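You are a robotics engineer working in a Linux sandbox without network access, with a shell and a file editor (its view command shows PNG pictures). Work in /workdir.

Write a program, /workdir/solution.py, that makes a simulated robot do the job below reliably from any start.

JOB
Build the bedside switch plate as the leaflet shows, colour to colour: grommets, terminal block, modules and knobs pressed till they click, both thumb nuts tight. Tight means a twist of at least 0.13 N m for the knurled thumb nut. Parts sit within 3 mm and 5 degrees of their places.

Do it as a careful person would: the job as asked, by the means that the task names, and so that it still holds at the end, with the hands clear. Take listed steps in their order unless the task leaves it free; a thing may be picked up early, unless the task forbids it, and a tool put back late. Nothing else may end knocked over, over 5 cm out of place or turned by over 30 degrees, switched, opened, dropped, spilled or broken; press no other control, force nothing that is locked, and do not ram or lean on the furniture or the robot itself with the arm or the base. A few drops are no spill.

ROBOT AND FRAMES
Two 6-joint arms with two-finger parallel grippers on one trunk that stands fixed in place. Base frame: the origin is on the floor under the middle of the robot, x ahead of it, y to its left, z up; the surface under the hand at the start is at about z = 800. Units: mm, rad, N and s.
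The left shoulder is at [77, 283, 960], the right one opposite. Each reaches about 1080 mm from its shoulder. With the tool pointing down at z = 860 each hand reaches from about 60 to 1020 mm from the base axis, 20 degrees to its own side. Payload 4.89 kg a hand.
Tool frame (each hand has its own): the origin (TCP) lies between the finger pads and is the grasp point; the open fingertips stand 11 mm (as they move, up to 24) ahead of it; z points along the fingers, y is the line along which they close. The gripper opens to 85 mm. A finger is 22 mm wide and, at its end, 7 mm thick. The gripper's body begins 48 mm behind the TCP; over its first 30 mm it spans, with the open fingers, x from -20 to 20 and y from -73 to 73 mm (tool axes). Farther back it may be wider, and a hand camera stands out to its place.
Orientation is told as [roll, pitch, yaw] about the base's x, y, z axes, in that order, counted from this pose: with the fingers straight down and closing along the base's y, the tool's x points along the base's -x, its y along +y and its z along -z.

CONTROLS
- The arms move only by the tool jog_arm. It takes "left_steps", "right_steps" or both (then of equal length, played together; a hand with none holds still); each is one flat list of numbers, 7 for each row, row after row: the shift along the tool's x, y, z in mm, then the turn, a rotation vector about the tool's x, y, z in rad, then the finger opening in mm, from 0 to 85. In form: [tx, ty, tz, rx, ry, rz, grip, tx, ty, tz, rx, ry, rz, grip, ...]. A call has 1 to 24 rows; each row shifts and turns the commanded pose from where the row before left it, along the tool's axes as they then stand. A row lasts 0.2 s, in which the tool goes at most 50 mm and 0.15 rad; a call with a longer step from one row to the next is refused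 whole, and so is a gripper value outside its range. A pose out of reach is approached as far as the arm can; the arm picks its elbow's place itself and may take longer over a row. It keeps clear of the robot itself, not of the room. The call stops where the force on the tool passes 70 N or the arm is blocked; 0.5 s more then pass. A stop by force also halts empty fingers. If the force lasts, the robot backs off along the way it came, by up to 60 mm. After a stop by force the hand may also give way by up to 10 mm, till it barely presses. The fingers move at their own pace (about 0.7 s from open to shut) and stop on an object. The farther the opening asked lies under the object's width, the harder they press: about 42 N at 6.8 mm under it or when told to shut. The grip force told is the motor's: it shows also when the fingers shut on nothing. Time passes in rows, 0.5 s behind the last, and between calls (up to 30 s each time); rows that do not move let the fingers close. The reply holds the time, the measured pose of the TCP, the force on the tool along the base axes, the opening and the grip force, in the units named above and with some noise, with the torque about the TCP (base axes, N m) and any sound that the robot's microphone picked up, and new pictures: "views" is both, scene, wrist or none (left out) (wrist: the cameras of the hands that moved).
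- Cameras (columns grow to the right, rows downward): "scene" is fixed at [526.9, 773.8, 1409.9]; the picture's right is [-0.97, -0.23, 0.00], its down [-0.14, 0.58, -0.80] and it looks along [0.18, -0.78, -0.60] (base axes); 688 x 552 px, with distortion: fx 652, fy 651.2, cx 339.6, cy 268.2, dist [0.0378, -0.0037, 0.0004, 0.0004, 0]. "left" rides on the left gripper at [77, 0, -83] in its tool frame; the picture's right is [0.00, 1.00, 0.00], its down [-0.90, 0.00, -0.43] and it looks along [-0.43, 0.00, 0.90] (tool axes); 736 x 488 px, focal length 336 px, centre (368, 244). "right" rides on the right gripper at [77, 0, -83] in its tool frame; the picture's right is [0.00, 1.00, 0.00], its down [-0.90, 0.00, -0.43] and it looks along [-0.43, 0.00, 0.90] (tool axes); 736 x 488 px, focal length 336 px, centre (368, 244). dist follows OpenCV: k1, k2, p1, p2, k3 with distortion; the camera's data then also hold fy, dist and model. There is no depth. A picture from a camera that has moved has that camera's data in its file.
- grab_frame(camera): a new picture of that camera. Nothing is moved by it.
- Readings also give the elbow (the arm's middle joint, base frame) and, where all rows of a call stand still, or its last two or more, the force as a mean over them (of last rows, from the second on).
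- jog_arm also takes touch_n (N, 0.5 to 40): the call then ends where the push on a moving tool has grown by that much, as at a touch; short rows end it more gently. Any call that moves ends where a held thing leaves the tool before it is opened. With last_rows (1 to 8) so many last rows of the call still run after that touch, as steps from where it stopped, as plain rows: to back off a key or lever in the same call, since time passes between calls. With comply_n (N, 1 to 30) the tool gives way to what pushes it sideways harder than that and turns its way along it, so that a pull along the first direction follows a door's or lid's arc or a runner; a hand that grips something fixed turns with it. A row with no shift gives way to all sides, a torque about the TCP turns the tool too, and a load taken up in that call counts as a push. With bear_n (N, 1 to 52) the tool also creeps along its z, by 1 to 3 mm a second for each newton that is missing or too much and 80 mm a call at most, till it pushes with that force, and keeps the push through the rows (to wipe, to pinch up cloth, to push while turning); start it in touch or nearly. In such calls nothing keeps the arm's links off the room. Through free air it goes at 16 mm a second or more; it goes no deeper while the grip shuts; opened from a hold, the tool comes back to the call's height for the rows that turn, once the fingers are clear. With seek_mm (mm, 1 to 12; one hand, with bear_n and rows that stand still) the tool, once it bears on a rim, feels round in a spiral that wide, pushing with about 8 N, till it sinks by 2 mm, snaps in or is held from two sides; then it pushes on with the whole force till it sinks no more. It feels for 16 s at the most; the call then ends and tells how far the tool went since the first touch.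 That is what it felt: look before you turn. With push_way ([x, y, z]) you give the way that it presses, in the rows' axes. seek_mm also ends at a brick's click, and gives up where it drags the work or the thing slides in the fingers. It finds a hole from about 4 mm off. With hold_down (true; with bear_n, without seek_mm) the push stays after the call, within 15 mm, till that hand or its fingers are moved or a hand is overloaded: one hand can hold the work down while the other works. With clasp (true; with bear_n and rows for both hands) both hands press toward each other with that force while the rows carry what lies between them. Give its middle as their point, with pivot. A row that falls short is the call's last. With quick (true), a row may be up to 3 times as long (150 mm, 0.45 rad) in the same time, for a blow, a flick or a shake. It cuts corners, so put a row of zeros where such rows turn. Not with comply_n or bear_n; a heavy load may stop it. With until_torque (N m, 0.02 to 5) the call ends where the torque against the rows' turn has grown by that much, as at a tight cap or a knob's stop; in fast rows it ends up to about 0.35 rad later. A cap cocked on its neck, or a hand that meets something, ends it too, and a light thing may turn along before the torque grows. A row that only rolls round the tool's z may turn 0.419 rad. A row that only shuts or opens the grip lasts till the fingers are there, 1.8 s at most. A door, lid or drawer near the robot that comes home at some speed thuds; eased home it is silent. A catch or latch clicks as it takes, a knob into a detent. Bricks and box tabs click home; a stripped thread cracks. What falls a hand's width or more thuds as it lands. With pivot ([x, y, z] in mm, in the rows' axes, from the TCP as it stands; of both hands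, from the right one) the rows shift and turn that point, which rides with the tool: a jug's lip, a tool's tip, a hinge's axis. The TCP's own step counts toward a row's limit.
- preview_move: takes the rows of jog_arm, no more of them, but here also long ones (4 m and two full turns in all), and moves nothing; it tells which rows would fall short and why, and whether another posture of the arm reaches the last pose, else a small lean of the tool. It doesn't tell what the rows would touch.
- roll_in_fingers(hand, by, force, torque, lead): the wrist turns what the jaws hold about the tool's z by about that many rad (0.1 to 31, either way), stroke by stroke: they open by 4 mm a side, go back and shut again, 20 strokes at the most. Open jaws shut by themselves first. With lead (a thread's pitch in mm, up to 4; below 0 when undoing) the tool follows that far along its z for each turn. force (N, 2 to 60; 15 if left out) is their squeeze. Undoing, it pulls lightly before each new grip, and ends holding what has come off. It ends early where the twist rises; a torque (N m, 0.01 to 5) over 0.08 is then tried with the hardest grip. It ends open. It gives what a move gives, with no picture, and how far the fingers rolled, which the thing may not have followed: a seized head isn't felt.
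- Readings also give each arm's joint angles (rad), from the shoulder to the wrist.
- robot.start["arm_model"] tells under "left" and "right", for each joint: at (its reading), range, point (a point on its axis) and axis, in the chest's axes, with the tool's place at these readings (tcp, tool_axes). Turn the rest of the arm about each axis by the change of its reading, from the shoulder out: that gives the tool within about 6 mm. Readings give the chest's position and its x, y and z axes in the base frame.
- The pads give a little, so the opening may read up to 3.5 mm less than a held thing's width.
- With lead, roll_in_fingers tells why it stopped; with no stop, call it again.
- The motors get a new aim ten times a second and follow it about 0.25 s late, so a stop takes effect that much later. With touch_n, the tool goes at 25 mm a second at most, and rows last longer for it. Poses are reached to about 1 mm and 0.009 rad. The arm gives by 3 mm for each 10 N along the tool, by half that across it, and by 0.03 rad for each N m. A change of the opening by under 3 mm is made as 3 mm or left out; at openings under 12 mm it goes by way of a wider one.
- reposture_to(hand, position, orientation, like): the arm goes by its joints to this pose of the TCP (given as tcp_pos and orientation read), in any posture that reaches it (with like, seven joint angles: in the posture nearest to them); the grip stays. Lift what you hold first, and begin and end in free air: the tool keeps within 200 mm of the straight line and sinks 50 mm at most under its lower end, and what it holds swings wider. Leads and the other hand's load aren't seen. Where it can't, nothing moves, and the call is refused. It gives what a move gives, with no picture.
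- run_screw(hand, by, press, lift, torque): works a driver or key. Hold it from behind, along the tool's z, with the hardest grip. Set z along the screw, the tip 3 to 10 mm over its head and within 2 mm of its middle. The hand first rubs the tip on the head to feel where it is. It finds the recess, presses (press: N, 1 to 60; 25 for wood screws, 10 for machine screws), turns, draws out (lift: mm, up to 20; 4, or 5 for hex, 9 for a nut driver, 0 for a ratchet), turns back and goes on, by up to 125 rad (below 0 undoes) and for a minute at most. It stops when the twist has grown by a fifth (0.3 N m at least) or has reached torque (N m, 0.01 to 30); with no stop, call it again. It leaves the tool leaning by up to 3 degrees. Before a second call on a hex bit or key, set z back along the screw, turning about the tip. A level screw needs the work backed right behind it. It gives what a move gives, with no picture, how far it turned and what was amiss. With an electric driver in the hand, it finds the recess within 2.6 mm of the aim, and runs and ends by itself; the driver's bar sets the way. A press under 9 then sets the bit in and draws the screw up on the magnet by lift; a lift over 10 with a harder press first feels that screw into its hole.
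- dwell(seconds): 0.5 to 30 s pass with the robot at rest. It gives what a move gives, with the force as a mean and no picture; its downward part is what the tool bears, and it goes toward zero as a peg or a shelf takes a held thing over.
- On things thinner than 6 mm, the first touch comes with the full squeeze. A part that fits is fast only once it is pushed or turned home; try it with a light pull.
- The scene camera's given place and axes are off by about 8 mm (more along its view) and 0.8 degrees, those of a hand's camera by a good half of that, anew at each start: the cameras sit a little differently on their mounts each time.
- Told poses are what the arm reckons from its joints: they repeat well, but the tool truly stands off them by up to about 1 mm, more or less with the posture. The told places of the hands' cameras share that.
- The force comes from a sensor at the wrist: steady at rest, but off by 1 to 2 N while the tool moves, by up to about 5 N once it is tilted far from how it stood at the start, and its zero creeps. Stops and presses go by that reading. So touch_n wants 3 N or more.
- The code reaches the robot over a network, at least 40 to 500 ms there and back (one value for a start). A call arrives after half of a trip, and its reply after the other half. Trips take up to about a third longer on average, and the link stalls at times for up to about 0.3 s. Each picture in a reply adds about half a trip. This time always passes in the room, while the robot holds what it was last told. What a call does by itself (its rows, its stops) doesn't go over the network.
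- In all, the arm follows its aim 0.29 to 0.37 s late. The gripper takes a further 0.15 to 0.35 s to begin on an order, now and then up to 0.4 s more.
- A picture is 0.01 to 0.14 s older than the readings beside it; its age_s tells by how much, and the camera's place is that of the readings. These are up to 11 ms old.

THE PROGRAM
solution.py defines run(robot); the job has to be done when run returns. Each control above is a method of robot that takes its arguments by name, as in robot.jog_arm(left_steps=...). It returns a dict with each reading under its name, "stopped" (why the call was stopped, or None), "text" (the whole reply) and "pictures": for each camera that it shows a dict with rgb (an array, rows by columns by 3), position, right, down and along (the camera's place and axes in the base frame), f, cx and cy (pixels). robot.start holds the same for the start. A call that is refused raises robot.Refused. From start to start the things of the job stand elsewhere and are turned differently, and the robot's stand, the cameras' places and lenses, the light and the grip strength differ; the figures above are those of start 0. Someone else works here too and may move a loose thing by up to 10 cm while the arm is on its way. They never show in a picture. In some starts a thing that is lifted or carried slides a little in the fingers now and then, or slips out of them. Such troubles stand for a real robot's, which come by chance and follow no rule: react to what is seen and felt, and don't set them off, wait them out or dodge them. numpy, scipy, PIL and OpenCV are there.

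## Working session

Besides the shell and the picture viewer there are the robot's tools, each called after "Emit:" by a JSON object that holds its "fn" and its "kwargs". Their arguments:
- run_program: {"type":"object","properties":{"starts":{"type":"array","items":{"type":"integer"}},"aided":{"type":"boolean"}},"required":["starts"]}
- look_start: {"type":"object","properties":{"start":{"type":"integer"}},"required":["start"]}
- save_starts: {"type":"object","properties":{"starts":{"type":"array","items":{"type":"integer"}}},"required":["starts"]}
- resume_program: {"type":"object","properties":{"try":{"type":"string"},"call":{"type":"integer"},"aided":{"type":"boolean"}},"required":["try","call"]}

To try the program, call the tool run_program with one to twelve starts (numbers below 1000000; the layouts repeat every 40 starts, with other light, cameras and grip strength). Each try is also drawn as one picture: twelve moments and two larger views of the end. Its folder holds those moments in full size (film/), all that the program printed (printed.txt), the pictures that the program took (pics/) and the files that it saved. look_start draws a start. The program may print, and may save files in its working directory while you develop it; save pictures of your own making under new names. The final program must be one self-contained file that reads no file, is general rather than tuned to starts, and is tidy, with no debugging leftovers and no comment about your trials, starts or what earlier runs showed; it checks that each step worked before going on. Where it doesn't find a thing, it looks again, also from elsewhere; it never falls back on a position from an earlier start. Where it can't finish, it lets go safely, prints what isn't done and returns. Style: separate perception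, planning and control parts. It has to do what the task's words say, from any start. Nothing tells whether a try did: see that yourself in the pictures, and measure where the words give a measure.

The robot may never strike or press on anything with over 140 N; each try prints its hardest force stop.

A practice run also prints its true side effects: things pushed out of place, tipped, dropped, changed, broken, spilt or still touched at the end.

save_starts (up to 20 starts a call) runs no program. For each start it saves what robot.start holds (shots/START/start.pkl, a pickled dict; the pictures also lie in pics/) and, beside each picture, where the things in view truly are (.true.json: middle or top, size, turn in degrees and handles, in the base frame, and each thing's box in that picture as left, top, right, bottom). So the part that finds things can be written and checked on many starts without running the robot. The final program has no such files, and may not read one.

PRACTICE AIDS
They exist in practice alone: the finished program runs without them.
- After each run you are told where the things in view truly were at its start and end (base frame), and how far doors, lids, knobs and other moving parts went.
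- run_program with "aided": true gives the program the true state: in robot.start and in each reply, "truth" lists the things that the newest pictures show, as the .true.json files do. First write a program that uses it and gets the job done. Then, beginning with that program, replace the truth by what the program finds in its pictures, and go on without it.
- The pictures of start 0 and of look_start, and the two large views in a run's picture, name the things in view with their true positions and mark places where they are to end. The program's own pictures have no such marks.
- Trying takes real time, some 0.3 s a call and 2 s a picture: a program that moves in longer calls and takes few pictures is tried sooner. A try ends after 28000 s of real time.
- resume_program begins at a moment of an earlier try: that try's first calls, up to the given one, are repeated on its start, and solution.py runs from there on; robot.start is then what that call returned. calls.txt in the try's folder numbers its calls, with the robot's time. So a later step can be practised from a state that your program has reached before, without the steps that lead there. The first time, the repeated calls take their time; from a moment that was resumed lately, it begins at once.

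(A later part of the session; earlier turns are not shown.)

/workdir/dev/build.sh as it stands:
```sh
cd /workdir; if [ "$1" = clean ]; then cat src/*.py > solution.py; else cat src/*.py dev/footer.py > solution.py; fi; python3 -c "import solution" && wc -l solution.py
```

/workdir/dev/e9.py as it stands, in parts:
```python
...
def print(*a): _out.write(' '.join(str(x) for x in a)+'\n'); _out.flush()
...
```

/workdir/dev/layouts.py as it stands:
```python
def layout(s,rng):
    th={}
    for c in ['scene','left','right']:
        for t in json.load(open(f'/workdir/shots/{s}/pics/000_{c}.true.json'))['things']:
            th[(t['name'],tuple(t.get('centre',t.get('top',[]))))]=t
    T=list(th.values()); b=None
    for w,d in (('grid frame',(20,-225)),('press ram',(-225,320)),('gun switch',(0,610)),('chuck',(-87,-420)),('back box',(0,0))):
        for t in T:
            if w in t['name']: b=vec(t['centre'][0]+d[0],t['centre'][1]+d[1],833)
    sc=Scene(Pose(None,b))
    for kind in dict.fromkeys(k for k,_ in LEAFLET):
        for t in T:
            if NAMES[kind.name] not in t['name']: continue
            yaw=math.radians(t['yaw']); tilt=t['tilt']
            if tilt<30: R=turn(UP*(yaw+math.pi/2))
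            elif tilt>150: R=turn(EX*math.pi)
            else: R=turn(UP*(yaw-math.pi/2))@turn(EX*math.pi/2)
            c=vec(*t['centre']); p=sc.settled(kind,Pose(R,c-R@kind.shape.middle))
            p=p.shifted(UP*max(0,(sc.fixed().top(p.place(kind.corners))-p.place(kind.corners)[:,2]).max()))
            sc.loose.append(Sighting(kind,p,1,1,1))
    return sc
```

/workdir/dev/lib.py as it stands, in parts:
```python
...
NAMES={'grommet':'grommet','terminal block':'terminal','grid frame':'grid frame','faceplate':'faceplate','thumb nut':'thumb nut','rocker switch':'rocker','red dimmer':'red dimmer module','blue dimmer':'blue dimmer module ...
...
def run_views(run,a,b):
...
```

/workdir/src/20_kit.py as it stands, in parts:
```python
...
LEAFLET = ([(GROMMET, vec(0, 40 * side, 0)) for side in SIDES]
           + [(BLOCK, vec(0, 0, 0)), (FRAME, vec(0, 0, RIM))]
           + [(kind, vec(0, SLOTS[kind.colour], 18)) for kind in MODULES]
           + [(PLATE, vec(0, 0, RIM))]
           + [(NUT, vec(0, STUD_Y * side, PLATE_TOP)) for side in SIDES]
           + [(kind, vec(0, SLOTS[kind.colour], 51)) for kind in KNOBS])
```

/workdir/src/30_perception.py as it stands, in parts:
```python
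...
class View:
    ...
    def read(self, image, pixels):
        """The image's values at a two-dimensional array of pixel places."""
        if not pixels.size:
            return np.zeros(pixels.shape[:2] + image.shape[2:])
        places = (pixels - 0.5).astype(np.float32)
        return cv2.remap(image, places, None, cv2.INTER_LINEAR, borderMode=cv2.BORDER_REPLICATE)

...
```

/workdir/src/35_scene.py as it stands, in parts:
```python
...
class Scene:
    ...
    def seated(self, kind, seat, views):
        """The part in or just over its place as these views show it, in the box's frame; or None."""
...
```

```bash
cd /workdir && cat src/60_job.py
```

```text
# ======================================================================================
# The job
# ======================================================================================

PRESS, HARD_PRESS = 32, 45      # N, to make a part click
NUT_TORQUE = 0.2                # N m
ATTEMPTS = 16                   # carries and other tries for one part


class Job:
    def __init__(self, robot):
        chest = vec(*robot.start["chest position"])
        self.kinematics = {name: Kinematics(robot.start["arm_model"][name], chest) for name in ("left", "right")}
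        self.arms = {name: Arm(robot, name) for name in self.kinematics}
        self.arm = self.arms["left"]
        self.refusal = robot.Refused
        self.floors = {}                        # the height of the box's floor as each arm reckons it
        self.scene = self.planner = self.carry = self.clue = None

    # ---- Moving and looking

    def travel(self, goal):
        """Takes the hand, and more gently what it holds, over everything to a pose."""
        arm, step = self.arm, 25 if self.arm.held_width else 45
        if self.planner:
            load = self.carry.grip.local(self.carry.kind.corners) if arm.held_width else np.zeros((0, 3))
            way = self.planner.route(arm.name, arm.aim, goal, (arm.width, arm.opening), load)
        else:
            way = self.kinematics[arm.name].path(Pose(arm.aim.R, (*arm.aim.p[:2], goal.p[2])), goal)
        if norm(way[0].p - arm.aim.p) > 6:
            arm.follow(way[:1], step)
        if norm(way[-1].p - goal.p) > 6:
            arm.follow(way, step)
            way = []
        arm.follow(way + [goal], step)
        if norm(arm.tool.p - goal.p) > 8:
            raise Trouble("the hand fell short of its goal")

    def park(self):
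        self.travel(self.kinematics[self.arm.name].park)

    def use(self, name):
        """Makes this arm the working one; the other waits in its park."""
        if name != self.arm.name:
            self.park()
            self.arm = self.arms[name]
            if self.scene:
                self.scene.box.p[2] = self.floors.get(name, self.scene.box.p[2])

    def arm_for(self, place):
        """The working arm, unless the place is well on the other's side."""
        side = self.kinematics[self.arm.name].side
        return self.arm.name if place[1] * side > -40 else next(name for name in self.arms if name != self.arm.name)

    def look_at(self, target, distance, count, **manner):
        views = []
        for tool in self.planner.viewpoints(self.arm.name, self.arm.tool, target, distance, count, **manner):
            self.arm.opening = 85
            self.travel(tool)
            views.append(self.arm.look())
        return views

    # ---- Getting to know the work place

    def find_box(self):
        found = []
        for name, y in (("left", 190), ("right", -190), ("left", 330), ("right", -330)):
            self.use(name)
            for x in (640, 800):
                self.travel(Pose(tool_axes(-UP, -np.sign(y) * math.pi / 2), (x, y, 1130)))
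                found.append(spot_box(self.arm.look()))
            share, box = max(found, key=lambda pair: pair[0])
            if share > 0.4:
                return box
        raise Trouble("the back box was not found")

    def calibrate_camera(self):
        views = []
        for distance in (215, 250):
            views += self.look_at(self.scene.box.place(UP * 30), distance, 5, slant=0.75, apart=1.4)
            share, box = calibrate(self.arm.mount, views, self.scene.box)
            if share > 0.45:
                self.scene.box, self.scene.board, self.floors[self.arm.name] = box, Pose(box.R, box.p), box.p[2]
                return
        raise Trouble("the back box was not made out from close by")

    def sweep(self, name, rows):
        """Pictures from above of one arm's half of the table, at these distances from the box."""
        self.use(name)
        side, views = self.kinematics[name].side, []
        columns = np.linspace(self.scene.box.p[1] + 50 * side, self.scene.box.p[1] + 340 * side - 30, 3)
        for y, order in zip(columns, (1, -1, 1)):
            for x in rows[::order]:
                target = vec(self.scene.box.p[0] + x, y, self.scene.box.p[2] + BOARD + 55)
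                views += self.look_at(target, 240, 1, slant=0.25)
        return views

    def prepare(self):
        for self.arm in (self.arms["right"], self.arms["left"]):
            self.park()
        self.scene = Scene(self.find_box())
        self.planner = Planner(self.scene, self.kinematics)
        views = []
        for name in self.arms:
            self.use(name)
            self.calibrate_camera()
            views += self.sweep(name, (-90, 60))
        self.scene.board = fit(WORK_BOARD, self.scene.box, belief((2, 2, 0.2), (0.001, 0.001, 0.005)), views, self.scene.solids())
        self.scene.update(views)

    # ---- Finding parts

    def searches(self):
        """Ever wider looks round for what is missing, the first where it was last known to be."""
        if self.clue is not None:
            self.use(self.arm_for(self.clue))
            target = vec(*self.clue[:2], self.scene.fixed().top(self.clue[None])[0] + 30)
            for distance in (210, 300):
                yield self.look_at(target, distance, 3, slant=0.5, apart=0.9)
        for rows in ((-70, 80), (-290, -170)):
            for name in sorted(self.arms, key=lambda name: name != self.arm.name):
                yield self.sweep(name, rows)

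    def inspect(self, sighting):
        """Looks at a part from close by. Returns what it then proves to be, or None if it is gone."""
        kind = sighting.kind
        for _ in range(3):
            self.clue = place = sighting.middle
            views = self.look_at(place + UP * 15, 220 if kind.long else 165, 2)
            self.scene.update(views, doubted=sighting)
            sighting = self.scene.nearest(kind, place)
            if sighting and kind.hole and norm(sighting.middle - place) < 25 and abs(sighting.pose.z[2]) < 0.9:
                views += self.look_at(place + UP * 10, 165, 1, slant=0.95, axis=sighting.pose.z)
                self.scene.update(views, doubted=sighting)
                sighting = self.scene.nearest(kind, place)
            if not sighting or norm(sighting.middle - place) > 140:
                return None
            if norm(sighting.middle - place) < 25:
                return sighting
        return None

    def locate(self, kind, seat):
        """Finds a part of this kind and looks at it closely."""
        searches = self.searches()
        for _ in range(12):
            sighting = self.scene.nearest(kind, self.scene.box.place(seat) if self.clue is None else self.clue)
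            if sighting:
                carry = self.planner.plan(sighting, seat, self.arm.name)
                self.use(carry.arm if carry else self.arm_for(sighting.middle))
                sighting = self.inspect(sighting)
                if sighting:
                    return sighting
            else:
                views = next(searches, None)
                if views is None:
                    break
                self.scene.update(views)
        raise Trouble(f"the {kind.name} was not found")

    # ---- Handling parts

    def pick_up(self, carry):
        self.use(carry.arm)
        arm, sighting, shape = self.arm, carry.sighting, carry.kind.shape
        arm.opening = carry.opening
        self.travel((sighting.pose @ carry.grip).shifted(carry.away * HOVER))
        pose, share = track(shape, sighting.pose, belief((0.7, 0.7, 0.15), (0.002, 0.002, 0.02)),
                            belief((8, 8, 0.3), (0.004, 0.004, 0.2)), [arm.look()], self.scene.fixed())
        if share < 0.17 or norm(pose.place(shape.middle) - sighting.middle) > 4:
            raise Trouble("the part is no longer where it was")
        sighting.pose = pose
        tool = pose @ carry.grip
        if arm.feel(tool.shifted(carry.away * 1.5), 5, 6):
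            raise Trouble("a finger came down on something")
        if arm.settle(tool):
            arm.rise(1)
        if not arm.take(carry.width):
            arm.set_fingers(carry.opening)
            raise Trouble("the fingers missed the part")
        grip = pose.inverse() @ arm.tool
        across = carry.grip.R[:, 1]
        carry.grip = Pose(carry.grip.R, grip.p + across * (across @ (carry.grip.p - grip.p)))
        self.carry = carry
        self.scene.loose.remove(sighting)
        if arm.feel(tool.shifted(carry.away * 12), 4, 12):
            self.let_go(carry.opening)
            raise Trouble("the part is stuck")

    def let_go(self, opening):
        """Opens the fingers and lifts them clear."""
        arm = self.arm
        arm.set_fingers(opening)
        tip = arm.tool.place(UP * tip_length(opening))
        over_box = BACK_BOX.solids.at(self.scene.box).grown(20).top(tip[None])[0] > 0
        height = max(25, self.scene.box.p[2] + (OVER_BOX if over_box else OVER_PARTS) - tip[2])
        arm.rise(height)

    def put_down(self, carry):
        arm, tool = self.arm, carry.goal @ carry.grip
        self.travel(tool.shifted(UP * 45))
        if arm.feel(tool.shifted(UP * 9), 5):
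            raise Trouble("the clearing is taken")
        arm.feel(tool.shifted(-UP * 8), 2, 4)
        pose = self.scene.settled(carry.kind, arm.tool @ carry.grip.inverse())
        self.let_go(carry.width + 16)
        self.scene.loose.append(Sighting(carry.kind, pose, 1, 1, 1))
        self.clue = pose.p

    def set_aside(self):
        """Puts the held part down in a clearing, on whichever face is the easiest."""
        arm, carry = self.arm, self.carry
        carry.sighting = Sighting(carry.kind, arm.tool @ carry.grip.inverse())
        carry.face = carry.kind.nearest_face(carry.sighting.pose.R[2])
        for carry.goal in (goal for goals in self.planner.layings(carry) for goal in itertools.islice(goals, 1)):
            try:
                return self.put_down(carry)
            except Trouble:
                if not arm.held_width:
                    raise
        arm.feel(arm.tool.shifted(-UP * 200), 4)
        return self.let_go(carry.width + 8)

    def slide(self, sighting):
        """Draws a part that the fingers cannot take to a handier place, with a fingertip on its top."""
        plan = self.planner.slide(sighting, self.arm.name)
        if not plan:
            raise Trouble(f"the {sighting.kind.name} is out of reach")
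        name, tool, shift = plan
        self.use(name)
        self.arm.opening = 0
        self.travel(tool.shifted(UP * 15))
        if self.arm.feel(tool.shifted(-UP * 9)):
            self.arm.bear(6)
            self.arm.bear(6, shift)
            sighting.pose = sighting.pose.shifted(0.8 * shift)
        self.let_go(0)

    # ---- Fitting parts

    def line_up(self, carry, place):
        """Sees how the held part lies to its place, and brings it straight over it. Returns that place."""
        arm, shape = self.arm, carry.kind.shape
        view = arm.look()
        axes = view.tool.R
        part, _ = track(shape, view.tool @ carry.grip.inverse(), belief((0.5, 0.2, 0.3), (0.003, 0.01, 0.003), axes),
                        belief((3, 0.3, 3), (0.005, 0.2, 0.005), axes), [view], Solids())
        carry.grip = part.inverse() @ view.tool
        goal = self.scene.holder(carry.kind, [view], shape.solids.at(part).grown(1)) @ place
        if not self.planner.seats(carry, goal, -3):
            raise Trouble("the part has shifted too far in the fingers")
        arm.settle(goal.shifted(UP * (part.p[2] - goal.p[2])) @ carry.grip)
        return goal

    def height_over(self, goal):
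        return (self.arm.tool @ self.carry.grip.inverse()).p[2] - goal.p[2]

    def enter(self, carry, goal, seek):
        """Lowers the held part into its place, feeling round so far for it. Returns whether it went in."""
        arm, inside = self.arm, carry.kind.rest + 2.3
        below = goal.shifted(-UP * 4) @ carry.grip
        arm.feel(below)
        for options in [{}, {"seek_mm": seek}] if seek else [{}]:
            height = self.height_over(goal)
            if height > inside:
                arm.bear(10, **options)
                if inside < self.height_over(goal) < height - 2:
                    arm.feel(arm.tool.shifted(-UP * (self.height_over(goal) + 4)))
        return self.height_over(goal) < inside

    def insert(self, carry):
        """Brings the held part to its place, presses it home and lets go. Returns whether it clicked."""
        arm, kind, clicks = self.arm, carry.kind, self.arm.clicks
        place = self.scene.box.inverse() @ carry.goal
        high, low = OVER_BOX - place.p[2], kind.entry + 5
        self.travel(carry.goal.shifted(UP * high) @ carry.grip)
        goal = self.line_up(carry, place)
        if arm.feel(goal.shifted(UP * low) @ carry.grip, 5, 6):
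            arm.rise(6)
        for seek in (0, 3, 4, 4):
            goal = self.line_up(carry, place)
            if self.enter(carry, goal, seek) or arm.clicks > clicks:
                break
            arm.rise(max(5, low - self.height_over(goal)), 5)
        else:
            raise Trouble("the part did not go in")
        for force in (PRESS, HARD_PRESS) if kind.clicks else [8]:
            if arm.clicks == clicks:
                arm.bear(force)
        self.let_go(carry.width + 8)
        return kind.clicks and arm.clicks > clicks

    def see_seated(self, kind, seat):
        """Looks at a part that is in or just over its place. Returns it, in the box's frame, or None."""
        top = self.scene.box.place(seat + UP * (kind.shape.high[2] + kind.rest + 3))
        self.use(self.arm_for(top))
        return self.scene.seated(kind, seat, self.look_at(top, 200 if kind.long else 160, 2))

    def press_from_above(self, kind, pose):
        """Presses on a part with the shut fingertips. Returns whether it clicked."""
        name, tool = self.planner.approach(self.scene.box.place(pose.place(UP * kind.shape.high[2])), 0, self.arm.name)
        if not name:
            return False
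        self.use(name)
        arm = self.arm
        arm.opening, clicks = 0, arm.clicks
        self.travel(tool.shifted(UP * 15))
        if arm.feel(tool.shifted(-UP * (kind.entry + 4))):
            arm.bear(HARD_PRESS if kind.clicks else 10)
        self.let_go(0)
        return arm.clicks > clicks

    def tighten(self, seat, height):
        """Runs down a nut that sits so high over its seat. Returns whether it became tight."""
        name, tool = self.planner.approach(self.scene.box.place(seat + UP * NUT.sunk), 29, self.arm.name)
        if not name:
            raise Trouble("the nut is out of reach")
        if name != self.arm.name:
            self.use(name)
            name, tool = self.planner.approach(self.scene.box.place(seat + UP * NUT.sunk), 29, name)
        arm = self.arm
        arm.opening = 30
        self.travel(tool.shifted(UP * 15))
        if arm.feel(tool.shifted(UP * max(height, 0))):
            raise Trouble("a finger came down on the nut")
        tight = False
        for _ in range(4):
            arm.settle(Pose(tool.R, (*tool.p[:2], max(arm.tool.p[2], tool.p[2]))))
            tight = arm.screw(31, NUT_TORQUE)
            if tight:
                break
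            arm.follow(self.kinematics[name].path(arm.tool, Pose(tool.R, arm.tool.p)))
        self.let_go(30)
        return tight

    def secure(self, kind, seat):
        """Checks a part that was let go over its place, and makes it fast. Returns whether it is."""
        fast = not kind.clicks and kind is not NUT
        for _ in range(3):
            sighting = self.see_seated(kind, seat)
            if not sighting:
                return False
            pose, height = sighting.pose, sighting.pose.p[2] - seat[2]
            if fast and height < 2 and pose.z[2] > 0.997:
                return True
            if kind is NUT:
                fast = self.tighten(seat, height)
            elif self.press_from_above(kind, pose):
                return True
            else:
                fast = True
        self.scene.loose.append(Sighting(kind, self.scene.box @ pose, 1, 1, 1))
        return False

    def recover(self):
        """After a trouble: gets the hand empty and clear, and notes where to look."""
        arm = self.arm
        self.clue = self.clue if self.carry is None else arm.tool.place(UP * 20)
        try:
            if arm.held_width:
                self.set_aside()
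            else:
                self.let_go(min(arm.opening, 85))
        except (Trouble, self.refusal):
            self.clue = arm.tool.place(UP * 20)

    def fit_part(self, kind, seat):
        """One step of the leaflet. Returns whether it is done."""
        self.clue, over_place = None, False
        for _ in range(ATTEMPTS):
            self.carry = None
            try:
                if over_place and self.secure(kind, seat):
                    return True
                over_place = False
                sighting = self.locate(kind, seat)
                carry = self.planner.plan(sighting, seat, self.arm.name)
                if not carry:
                    self.slide(sighting)
                    continue
                self.planner.failed.append(sighting.pose @ carry.grip)
                self.pick_up(carry)
                self.planner.failed.pop()
                if not carry.final:
                    self.put_down(carry)
                elif self.insert(carry):
                    return True
                else:
                    self.clue, over_place = self.scene.box.place(seat), True
            except (Trouble, self.refusal):
                if self.carry and not self.arm.held_width:
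                    over_place = norm((self.arm.tool.p - self.scene.box.place(seat))[:2]) < 30
                self.recover()
        return False

    def run(self):
        try:
            self.prepare()
            for kind, seat in LEAFLET:
                if not self.fit_part(kind, seat):
                    break
                self.scene.fitted.append((kind, seat))
            self.park()
        except (Trouble, self.refusal) as trouble:
            print("Stopped:", trouble)
        left = [kind.name for kind, _ in LEAFLET[len(self.scene.fitted) if self.scene else 0:]]
        print("Not done: " + ", ".join(left) if left else "The switch plate is built.")


def run(robot):
    Job(robot).run()
```

```bash
cd /workdir && cat /tmp/run13.sh; cat dev/t13.py; cat dev/lib.py; cat dev/show.sh; cat dev/ins.py
```

```text
cd /workdir; (timeout 560 python3 dev/t13.py $(seq 0 2 38) > /tmp/a.txt 2>&1 &) ; timeout 560 python3 dev/t13.py $(seq 1 2 39) > /tmp/b.txt 2>&1; while pgrep -f dev/t13.py >/dev/null; do sleep 1; done; sort -n /tmp/a.txt /tmp/b.txt | sed 's/gro.:L //g; s/ter.:L //; s/gri.:L //'
exec(open('/workdir/dev/lib.py').read()); exec(open('/workdir/dev/layouts.py').read())
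st=pickle.load(open('/workdir/shots/0/start.pkl','rb'))
K={h:Kinematics(st['arm_model'][h],vec(*st['chest position'])) for h in ('left','right')}
for s in map(int,sys.argv[1:]):
    rng=np.random.default_rng(s)
    sc=layout(s,rng); pl=Planner(sc,K); arm='left'; out=[]; t0=time.time(); tm=0
    for kind,seat in LEAFLET:
        si=[x for x in sc.loose if x.kind is kind][0]; o=kind.name.split()[0][:3]+kind.name.split()[-1][0]+':'
        for i in range(7):
            t1=time.time(); c=pl.plan(si,seat,arm); tm=max(tm,time.time()-t1)
            if c is None:
                sl=pl.slide(si,arm)
                if sl is None: o+='FAIL'; break
                o+='S%s(%.0f,%.0f) '%(sl[0][0],*sl[2][:2]); si.pose=si.pose.shifted(sl[2]*.8); continue
            arm=c.arm; a,b=si.pose@c.grip,c.goal@c.grip
            o+='%s%.0f/%.0f%s '%(arm[0].upper(),math.degrees(angle_between(a.z,-UP)),math.degrees(angle_between(b.z,-UP)),'t' if c.opening-c.width<10 else '')
            si.pose=c.goal
            if c.final: break
        sc.loose.remove(si); sc.fitted.append((kind,seat)); out.append(o)
    print(s,sc.box.p[:2],'%.0fs max %.1f'%(time.time()-t0,tm),''.join(out).replace('0/0',''),flush=True)
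import glob,pickle,json,time,sys,os
for _f in sorted(glob.glob('/workdir/src/*.py')): exec(compile(open(_f).read(),_f,'exec'))
np.set_printoptions(suppress=True,linewidth=200,precision=2)
cv2.setNumThreads(1)
def load(run):
    run=glob.glob(f'/workdir/runs/{run}*')[0]
    return [pickle.load(open(f,'rb')) for f in sorted(glob.glob(run+'/log/*.pkl'))]
def decoded(p): return p if p['rgb'].ndim==3 else {**p,'rgb':cv2.imdecode(p['rgb'],1)}
def tool_of(r,h): return Pose(Rotation.from_euler('xyz',r[h+'_orientation']).as_matrix()@TOOL_DOWN,r[h+'_tcp_pos'])
def views_of(L,h,mount):
    out=[];last=None
    for i,(n,k,r) in enumerate(L):
        if h+'_tcp_pos' in r: last=r
        p=(r.get('pictures') or {}).get(h)
        if p is not None:
            v=View(decoded(p),mount,last[h+'_gripper_width']); v.i=i; v.truth=r.get('truth'); out.append(v)
    return out
def overlay(view,items,others=None,sc=3,pad=15,crop=True):
    pts=[]
    for shape,pose in items:
        t=Trace(view,shape,pose,others or Solids())
        if len(t.points): pts.append((t.pixels,t.support()))
    if not pts: return np.zeros((10,10,3),np.uint8)
    P=np.vstack([p for p,_ in pts]); S=np.hstack([s for _,s in pts])
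    a=np.maximum(P.min(0)-pad,0).astype(int); b=np.minimum(P.max(0)+pad,view.size).astype(int)
    if not crop: a=np.array([0,0]); b=view.size.astype(int)
    if sc>20: sc=sc/max(b-a)
    im=cv2.resize(view.rgb[a[1]:b[1],a[0]:b[0],::-1].copy(),None,fx=sc,fy=sc,interpolation=cv2.INTER_CUBIC)
    for p,s in zip(P,S): cv2.circle(im,tuple(np.round(((p-a)*sc-0.5)*16).astype(int)),14,(0,255,0) if s>.5 else (255,0,255),-1,cv2.LINE_AA,4)
    return im
def sheet(ims,cols,out='/workdir/pics/m.png',labels=None):
    h=max(i.shape[0] for i in ims); w=max(i.shape[1] for i in ims)
    ims=[np.pad(i,((0,h-i.shape[0]),(0,w-i.shape[1]),(0,0))) for i in ims]
    for i,l in zip(ims,labels or []): cv2.putText(i,l,(2,11),0,0.4,(0,255,255),1)
    while len(ims)%cols: ims.append(np.zeros_like(ims[0]))
    cv2.imwrite(out,np.vstack([np.hstack(ims[i:i+cols]) for i in range(0,len(ims),cols)]))
def truths(L):
    T={}
    for n,k,r in L:
        for t in r.get('truth') or []: T[(t['name'],tuple(np.round(np.array(t.get('centre',[0,0,0]))/8)))]=t
    return list(T.values())
def calib(V,m,g):
    res=[]
    for dz in (-9,0,9):
        p=g; m.error=Pose(None,(0,0,dz))
        for se in (22,6): p=fit(BACK_BOX,g,belief((10,10,1),(.003,.003,.02)),V,Solids(),reaches=(4,4,3,2),search=se,mount=m,start=p)
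        res.append((support(BACK_BOX,p,V,Solids()),p,m.error))
    sc,p,m.error=max(res,key=lambda r:r[0])
    P=p.place([(x,y,BOARD) for x in range(-115,135,8) for y in range(-345,345,8)]); m.cast=np.zeros(2)
    m.cast=np.median(np.vstack([v.read(v.shades(),v.project(P[v.shows(P,BACK_BOX.solids.grown(12).at(p))])[None])[0] for v in V]),0)[1:]
    return p
def cmap(v):
    C={'red':(0,0,255),'blue':(255,0,0),'green':(0,255,0),'brass':(0,200,255),'black':(255,0,255),'white':(255,255,255)}
    return np.clip(v.rgb[...,::-1]*.25+sum(v.colours[k][...,None]/255.*np.array(c) for k,c in C.items()),0,255).astype(np.uint8)
NAMES={'grommet':'grommet','terminal block':'terminal','grid frame':'grid frame','faceplate':'faceplate','thumb nut':'thumb nut','rocker switch':'rocker','red dimmer':'red dimmer module','blue dimmer':'blue dimmer module','charger':'charger','red knob':'red dimmer knob','blue knob':'blue dimmer knob'}
def versus(si,T):
    l=[t for t in T if NAMES[si.kind.name] in t['name']]
    tilt=math.degrees(angle_between(si.pose.z,UP))
    s='%-14s sc %.2f e %.2f f %.2f tilt %3.0f'%(si.kind.name,si.score,si.edges,si.fill,tilt)
    if not l: return s+' no truth'
    t=min(l,key=lambda t:norm(vec(*t['centre'])-si.middle)); d=si.middle-t['centre']
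    bad=norm(d)>3.5 or abs(tilt-t['tilt'])>8
    return s+' (%3.0f) d %s %s'%(t['tilt'],d.round(1),'BAD' if bad else '')
KINDS=[k for k,_ in LEAFLET]
def scene_of(st):
    sc=Scene(Pose(*st['box'])); sc.board=Pose(*st['board']); sc.fitted=LEAFLET[:st['fitted']]
    sc.loose=[Sighting(KINDS[i],Pose(R,p),1,1,1) for i,R,p in st['loose']]
    M={}
    for h,(R,p,cast,*_) in st['mounts'].items(): M[h]=Mount(); M[h].error=Pose(R,p); M[h].cast=cast
    return sc,M
def case(f):
    c=pickle.load(open(f,'rb')); sc,M=scene_of(c['state']); kind=[k for k in KINDS if k.name==c['kind']][0]
    V=[View(decoded(p),M[h],w) for h,p,w in c['pics']]; t=c['truth']
    s=sc.nearest(kind,vec(*t['centre']))
    if s and norm(s.middle-t['centre'])<25: sc.loose.remove(s)
    return sc,kind,V,t
def crop(v,p,half=22,size=150,gamma=1.0):
    c=v.project(vec(*p)); r=half*v.focal/norm(vec(*p)-v.camera.p); k=size/(2*r)
    im=cv2.warpAffine(v.rgb[...,::-1].copy(),np.array([[k,0,size/2-k*(c[0]-.5)-.5],[0,k,size/2-k*(c[1]-.5)-.5]]),(size,size),flags=cv2.INTER_CUBIC)
    return (255*(im/255.)**gamma).astype(np.uint8)
def run_views(run,a,b):
    d=glob.glob(f'/workdir/runs/{run}*')[0]
    st=[f for f in sorted(glob.glob(d+'/log/state*.pk')) if int(f[-7:-3])<=b][-1]
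    sc,M=scene_of(pickle.load(open(st,'rb'))); V=[]; w={}
    for i in range(max(a-6,0),b+1):
        name,k,r=pickle.load(open(d+'/log/%04d.pkl'%i,'rb'))
        for h in ('left','right'):
            if h+'_gripper_width' in r: w[h]=r[h+'_gripper_width']
        if i>=a and name=='grab_frame':
            h=k['camera']; v=View(decoded(r['pictures'][h]),M[h],w[h]); v.i=i; v.truth=r.get('truth'); V.append(v)
    return sc,V
# show.sh run from to [all]
f=$(ls -d /workdir/runs/$1*|head -1)/out.txt
awk -v a=$2 -v b=$3 '{n=substr($2,2)+0; if(n>=a&&n<=b)print}' $f | { if [ "$4" = all ]; then cat; else grep -v -E ' \. [LR] [0-9]+  \[[^]]*\] w [0-9.]+ *$|locate =>|inspect =>|LOCATE|LINE_UP|ENTER|LET_GO|update => |PICK_UP|PUT_DOWN|INSERT'; fi; } | sed -E 's/  +/ /g; s/the force on the tool changed by as much as was asked/TOUCH/; s/stopped after row/row/' | cut -c1-190
import sys,glob,re,numpy as np
A=lambda s:np.array([float(x) for x in s.replace(',',' ').split()])
for run in sys.argv[1:]:
  for d in sorted(glob.glob(f'/workdir/runs/{run}*')):
    L=open(d+'/out.txt').read().split('\n')
    for i,l in enumerate(L):
        m=re.search(r'#(\d+)\s+ENTER Carry\((\w+) ([a-z ]+) lean (\d+).*?lean (\d+).*\) P\[([^]]*)\]',l)
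        if not m: continue
        goal=A(m[6]); j=i
        while 'LINE_UP' not in L[j]: j-=1
        j+=1
        part=A(re.search(r'P\[([^]]*)\]',L[j])[1]); 
        while not re.search(r' \. [LR] ',L[j]): j-=1
        t0=A(re.search(r'\[([-\d., ]+)\] w',L[j])[1]); o='%s #%s %-9s l%s'%(d[14:].replace('_start','s'),m[1],m[3][:9],m[5])
        for q in L[i+1:]:
            if 'LET_GO' in q or 'enter => False' in q or 'TROUBLE' in q: o+=' => '+q.split()[-1]; break
            mm=re.search(r' \. [LR] \d+ (\{.*?\})? ?\[([-\d., ]+)\] w',q)
            if mm:
                e=A(mm[2])-t0+part-goal; k=mm[1] or ''
                if k: o+=' | %s %.1f %.1f h%.1f%s'%('seek' if 'seek' in k else 'b'+k[11:-1] if 'bear' in k else 'feel' if 'touch' in k else 'move',*e,' SNAP' if 'snap' in q else '')
        print(o)
```

```bash
cd /workdir && export OMP_NUM_THREADS=1 && cat > dev/t21.py <<'E'
exec(open('/workdir/dev/lib.py').read())
run,a,b,idx=sys.argv[1],int(sys.argv[2]),int(sys.argv[3]),int(sys.argv[4])
sc,V=run_views(run,a,b)
kind,seat=LEAFLET[idx]
print([v.i for v in V], sc.box.p, len(sc.fitted))
t0=time.time(); s=sc.seated(kind,seat,V); print(time.time()-t0, sc.box.p, None if s is None else (s.pose.p,s.edges,s.fill))
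print([(t['name'],t['centre']) for t in V[-1].truth if 'back box' in t['name'] or NAMES[kind.name] in t['name']])
E
grep -n "SEE_SEATED\|see_seated" runs/018_start*/out.txt | cut -c1-160; python3 dev/t21.py 018_start2 131 142 1; bash /tmp/run13.sh
```

```text
runs/018_start0/out.txt:314: 432.5 #209     SEE_SEATED grid frame [ 0.  0. 25.]
runs/018_start0/out.txt:317: 439.1 #213     see_seated => P[ 0.1 -0.2 25.6] r[-0.1 -0.7 -0.3] 
runs/018_start0/out.txt:767:1004.5 #487     SEE_SEATED faceplate [ 0.  0. 25.]
runs/018_start0/out.txt:770:1010.6 #491     see_seated => P[ 0.9 -0.9 25. ] r[-0.1  0.4 -0.1] 
runs/018_start2/out.txt:196: 269.1 #129     SEE_SEATED grommet [  0. -40.   0.]
runs/018_start2/out.txt:199: 274.9 #133     see_seated => P[ -0.2 -38.5  -1.1] r[-0.6 -2.1  0. ] 
runs/018_start2/out.txt:208: 286.0 #138     SEE_SEATED grommet [  0. -40.   0.]
runs/018_start2/out.txt:211: 291.7 #142     see_seated => P[ -0.3 -39.6  -4.8] r[-0.6  0.3 -0. ] 
runs/018_start2/out.txt:312: 393.2 #198     SEE_SEATED grid frame [ 0.  0. 25.]
runs/018_start2/out.txt:315: 399.2 #202     see_seated => P[-0.1 -0.2 25.4] r[-0.1  0.5  0.1] 
runs/018_start2/out.txt:810: 966.9 #507     SEE_SEATED faceplate [ 0.  0. 25.]
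runs/018_start2/out.txt:813: 972.1 #511     see_seated => P[ 0.1 -0.2 25.1] r[0.2 0.4 0.4] 
runs/018_start2/out.txt:988:1174.1 #618     SEE_SEATED thumb nut [ 0. 68. 49.]
runs/018_start2/out.txt:992:1186.4 #623     see_seated => P[ 0.3 68.1 53.6] r[-0.1  0.1  0. ] 
runs/018_start2/out.txt:1011:1349.3 #638     SEE_SEATED thumb nut [ 0. 68. 49.]
runs/018_start2/out.txt:1014:1355.2 #642     see_seated => P[ 0.3 68.  48.9] r[-0.  -0.1 -0. ] 
runs/018_start2/out.txt:1396:1841.8 #877     SEE_SEATED thumb nut [  0. -68.  49.]
runs/018_start2/out.txt:1399:1847.6 #881     see_seated => P[  0.3 -67.9  53.4] r[-0.3  0.4  0. ] 
runs/018_start2/out.txt:1413:2005.9 #891     SEE_SEATED thumb nut [  0. -68.  49.]
runs/018_start2/out.txt:1416:2011.9 #895     see_seated => P[  0.4 -68.   48.6] r[ 0.2 -0.3 -0. ] 
runs/018_start3/out.txt:216: 296.3 #149     SEE_SEATED grommet [  0. -40.   0.]
runs/018_start3/out.txt:220: 308.1 #154     see_seated => P[ -2.7 -40.1   2.4] r[-0.1 -0.1 -0. ] 
runs/018_start3/out.txt:315: 400.9 #203     SEE_SEATED grid frame [ 0.  0. 25.]
runs/018_start3/out.txt:318: 406.4 #207     see_seated => P[ 0.4  0.  25.7] r[-0.   2.3  0. ] 
runs/018_start3/out.txt:881:1125.6 #590     SEE_SEATED faceplate [ 0.  0. 25.]
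[131, 133, 140, 142] [699.22  39.8  833.28] 1
0.6797239780426025 [699.77  41.5  833.28] None
[('rubber cable grommet', [701.0, -19.0, 844.0]), ('rubber cable grommet', [701.0, 81.0, 847.0]), ('mounted steel back box', [701.0, 41.0, 855.0])]
0 [750.  90.] 5s max 1.1 rocs:R30/60 R redd:L L53/38 L blud:L53/38 L chac:L L38/53 L facf:L8/8 thun:L L30/60 L thun:L redk:L bluk:R 
1 [850.  40.] 7s max 1.3 grog:L8/8 rocs:R53/38 L8/8 redd:L8/8 L30/60 L blud:R R30/60 R8/8 chac:R38/53 R8/8 facf:Lt thun:L L53/38 L thun:R redk:R R30/60 L bluk:R8/8 
2 [700.  40.] 3s max 0.7 rocs:L45/45 R redd:R R30/60 R blud:R53/38 R chac:R45/45 R facf:L thun:R thun:R redk:R bluk:R 
3 [750. -10.] 4s max 0.8 rocs:R45/45 R redd:L L30/60 L blud:R53/38 R chac:R38/53 R facf:L8/8 thun:R thun:R redk:R bluk:R 
4 [850. -60.] 9s max 0.9 grog:R grog:R R grif:Sr(-0,-60) Sr(-7,-7) Sr(-4,9) Sr(-0,-10) Sr(0,10) Sr(-0,-10) Sr(0,10) rocs:R53/38 R redd:R30/60 R blud:R45/45 R chac:R8/8 R53/38 R facf:L8/8 thun:R8/8 thun:R redk:R bluk:R 
5 [750. -10.] 3s max 0.9 rocs:R53/38 R redd:R45/45 R blud:R R45/45 R chac:R R45/45 R facf:L8/8 thun:R thun:R redk:R bluk:R 
6 [800.  90.] 6s max 0.9 rocs:R15/15 R45/45 L redd:L8/8 L53/38 L blud:R R38/53 R8/8 chac:R8/8 R45/45 R facf:L8/8 thun:R L thun:R redk:R8/8 bluk:R60/30 R60/30 R 
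7 [800. -10.] 3s max 0.5 rocs:R R45/45 R redd:R53/38 L blud:R R45/45 R chac:R53/38 R facf:L thun:R thun:R redk:R bluk:R 
8 [700.  40.] 5s max 1.2 rocs:L45/45 R redd:R R38/53 R blud:Rt R38/53 R chac:R8/8 L53/38 L facf:L8/8 thun:L thun:L53/38 R53/38 R redk:R bluk:R 
9 [850. 140.] 7s max 0.9 rocs:R15/15 L30/60 L redd:Sl(-50,0) L45/45t L blud:R L53/38 L chac:Sl(-49,49) L30/60t L facf:L8/8 thun:L thun:L53/38 L45/45 L redk:L8/8 bluk:L 
10 [800. 140.] 4s max 0.7 rocs:R8/8 R38/53 L redd:L53/38 L blud:R L45/45 L chac:L45/45t L facf:L8/8 thun:L thun:L redk:L8/8 bluk:L 
11 [750. -10.] 4s max 1.3 rocs:R R30/60 R redd:R45/45 R blud:R45/45 R chac:R L53/38 L facf:L thun:L thun:R redk:R bluk:R 
12 [800.  90.] 4s max 1.1 rocs:R L53/38 L8/8 redd:L8/8 L53/38 L blud:L53/38 R8/8 chac:L30/60 L facf:L8/8 thun:L thun:L redk:L bluk:L 
13 [850.  40.] 5s max 0.9 grog:L8/8 rocs:R R45/45 L8/8 redd:R15/15 R45/45 L8/8 blud:R8/8 R38/53 R8/8 chac:L23/23 L53/38 L8/8 facf:L thun:L thun:R redk:R L bluk:R8/8 
14 [800.  40.] 5s max 0.6 rocs:R R45/45 L redd:R30/60t R blud:R R30/60 R chac:L30/60 L facf:L thun:L thun:L53/38 R30/60 R redk:R bluk:R60/30 R60/30 R 
15 [900.  90.] 15s max 1.3 grog:L15/15 terb:L8/8 rocs:Sr(-57,57) R38/38 R53/38 L redd:R R45/45 L8/8 blud:R8/8 R53/38 L15/15 chac:R38/53 L15/15 facf:Sl(0,80) Sl(-15,37) Sl(0,40) Sl(-8,18) Sl(-4,9) Sl(0,80) Sl(-46,19) thun:L thun:R15/15 redk:L8/8 bluk:R15/15 R L60/30 L15/15 
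16 [700. -10.] 5s max 1.3 rocs:L53/38 L redd:R R45/45 R blud:R chac:R8/8t R53/38 R facf:L thun:R thun:R redk:R bluk:R R53/38 R 
17 [700.  40.] 2s max 0.5 rocs:L53/38 L redd:L blud:R30/60 R chac:R30/60t R facf:L thun:R thun:R redk:R bluk:R 
18 [850. -10.] 5s max 1.1 grog:R terb:L8/8 rocs:L53/38 L redd:R23/23 R53/38 R8/8 blud:R R45/45 R chac:R R53/38 R facf:L thun:R L8/8 thun:R redk:R8/8 bluk:R 
19 [700. 140.] 3s max 0.9 rocs:L53/38 L redd:L45/45t L blud:R53/38 R chac:L L53/38 L facf:Lt thun:L thun:L redk:L bluk:L 
20 [800.  40.] 2s max 0.5 rocs:R53/38 L redd:L8/8 L45/45 L blud:R30/60 R chac:R30/60 R facf:L thun:R8/8 thun:R redk:R bluk:R 
21 [750.  90.] 18s max 13.7 terb:Lt rocs:R53/38 R redd:R R30/60 R blud:R L53/38 L chac:L L53/38 L facf:L8/8 thun:Sr(-28,11) R8/8 thun:R redk:R bluk:R 
22 [850.  40.] 5s max 0.9 grog:L8/8 rocs:R30/60 L redd:R R45/45 L blud:R8/8 R30/60 L chac:L23/23 L38/53 L8/8 facf:L thun:L thun:R redk:R L8/8 bluk:L60/30 R30/60 R8/8 
23 [750.  40.] 4s max 0.5 rocs:R R45/45 R redd:R R53/38 R blud:R30/60 R chac:R30/60 R facf:L thun:R thun:R redk:L52/38t R bluk:R 
24 [750.  90.] 6s max 1.7 rocs:Sr(-40,0) R L53/38 L redd:L L30/60 L blud:R R45/45t R chac:R30/60 R facf:L thun:R8/8 thun:R redk:R bluk:R45/45t R 
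25 [800. -10.] 6s max 1.0 rocs:R R38/53 R redd:R8/8 L30/60 L blud:R R53/38 R chac:R R30/60 R facf:L8/8 thun:L thun:R redk:R bluk:R 
26 [800. 140.] 3s max 0.7 rocs:R L45/45 L redd:L53/38 L blud:L53/38 L chac:L L45/45 L facf:L8/8 thun:L thun:L redk:L bluk:L 
27 [800. -10.] 3s max 0.6 rocs:R38/53 R redd:R53/38 R blud:R53/38 R chac:L30/30 L30/60 L facf:L thun:L thun:R redk:R bluk:R 
28 [700.  40.] 4s max 1.6 terb:L8/8 rocs:R R53/38 R redd:R38/53 R blud:R R53/38 R chac:R45/45 R facf:L8/8 thun:R thun:R redk:R bluk:R 
29 [700.  90.] 7s max 1.5 rocs:R45/45t R redd:R L53/38 L blud:R L53/38 L chac:L L45/45 L facf:L8/8 thun:L thun:L L53/38 L redk:L38/38t L45/45 L bluk:L 
30 [750.  90.] 8s max 2.7 rocs:L8/8 L45/45 L redd:Lt L30/60 L blud:R53/38 R chac:R R53/38 R facf:L8/8 thun:R8/8 thun:R redk:R bluk:R 
31 [850. -60.] 6s max 1.4 grog:R grog:R8/8 terb:R grif:Sr(-15,-37) R23/23 rocs:R45/45 R redd:R38/53 R blud:R R45/45 R chac:R R53/38 R facf:L8/8 thun:R8/8 thun:R redk:R bluk:R15/15t R38/53 R 
32 [800.  90.] 3s max 0.6 rocs:R R45/45 L redd:R45/45 L blud:R30/30t R45/45 L chac:L53/38 L facf:L8/8 thun:L thun:L redk:L bluk:R 
33 [750.  90.] 4s max 0.5 rocs:R R45/45 R redd:L L53/38 L blud:R R53/38 R chac:L45/45t L facf:L8/8 thun:L thun:L redk:L bluk:R 
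34 [800. -10.] 5s max 1.7 rocs:R38/53 R redd:L30/60 L blud:R L53/38 R chac:R R53/38 R facf:L thun:L thun:L redk:L bluk:R 
35 [800.  40.] 4s max 1.1 rocs:R23/23t R45/45 L redd:L53/38 R blud:R R45/45 R chac:L8/8 L38/53 L facf:L thun:R8/8 thun:R redk:R bluk:R 
36 [600. 140.] 31s max 25.4 rocs:L L38/53 L redd:L L45/45 L blud:L53/38 L chac:L L30/60 L facf:L8/8 thun:Sl(-30,0) R thun:R redk:R bluk:R 
37 [800.  90.] 4s max 1.0 rocs:R53/38t L redd:L blud:R R30/60 L chac:L60/30 L facf:L thun:L L30/60 L thun:L redk:R8/8 bluk:R 
38 [850.  40.] 8s max 1.7 grog:L8/8 rocs:R R45/45 L redd:R L blud:R53/38t L chac:R30/30 R53/38 L8/8 facf:L8/8t thun:R L thun:R redk:R L bluk:R8/8 
39 [800. 140.] 4s max 0.6 rocs:R8/8 R30/60 L redd:L8/8 L53/38 L blud:R38/53 L8/8 chac:L L45/45 L facf:L8/8 thun:L thun:L redk:L bluk:L 
```

```bash
cd /workdir && bash dev/build.sh && ls dev/hook.py
```

```text
1974 solution.py
ls: cannot access 'dev/hook.py': No such file or directory
```

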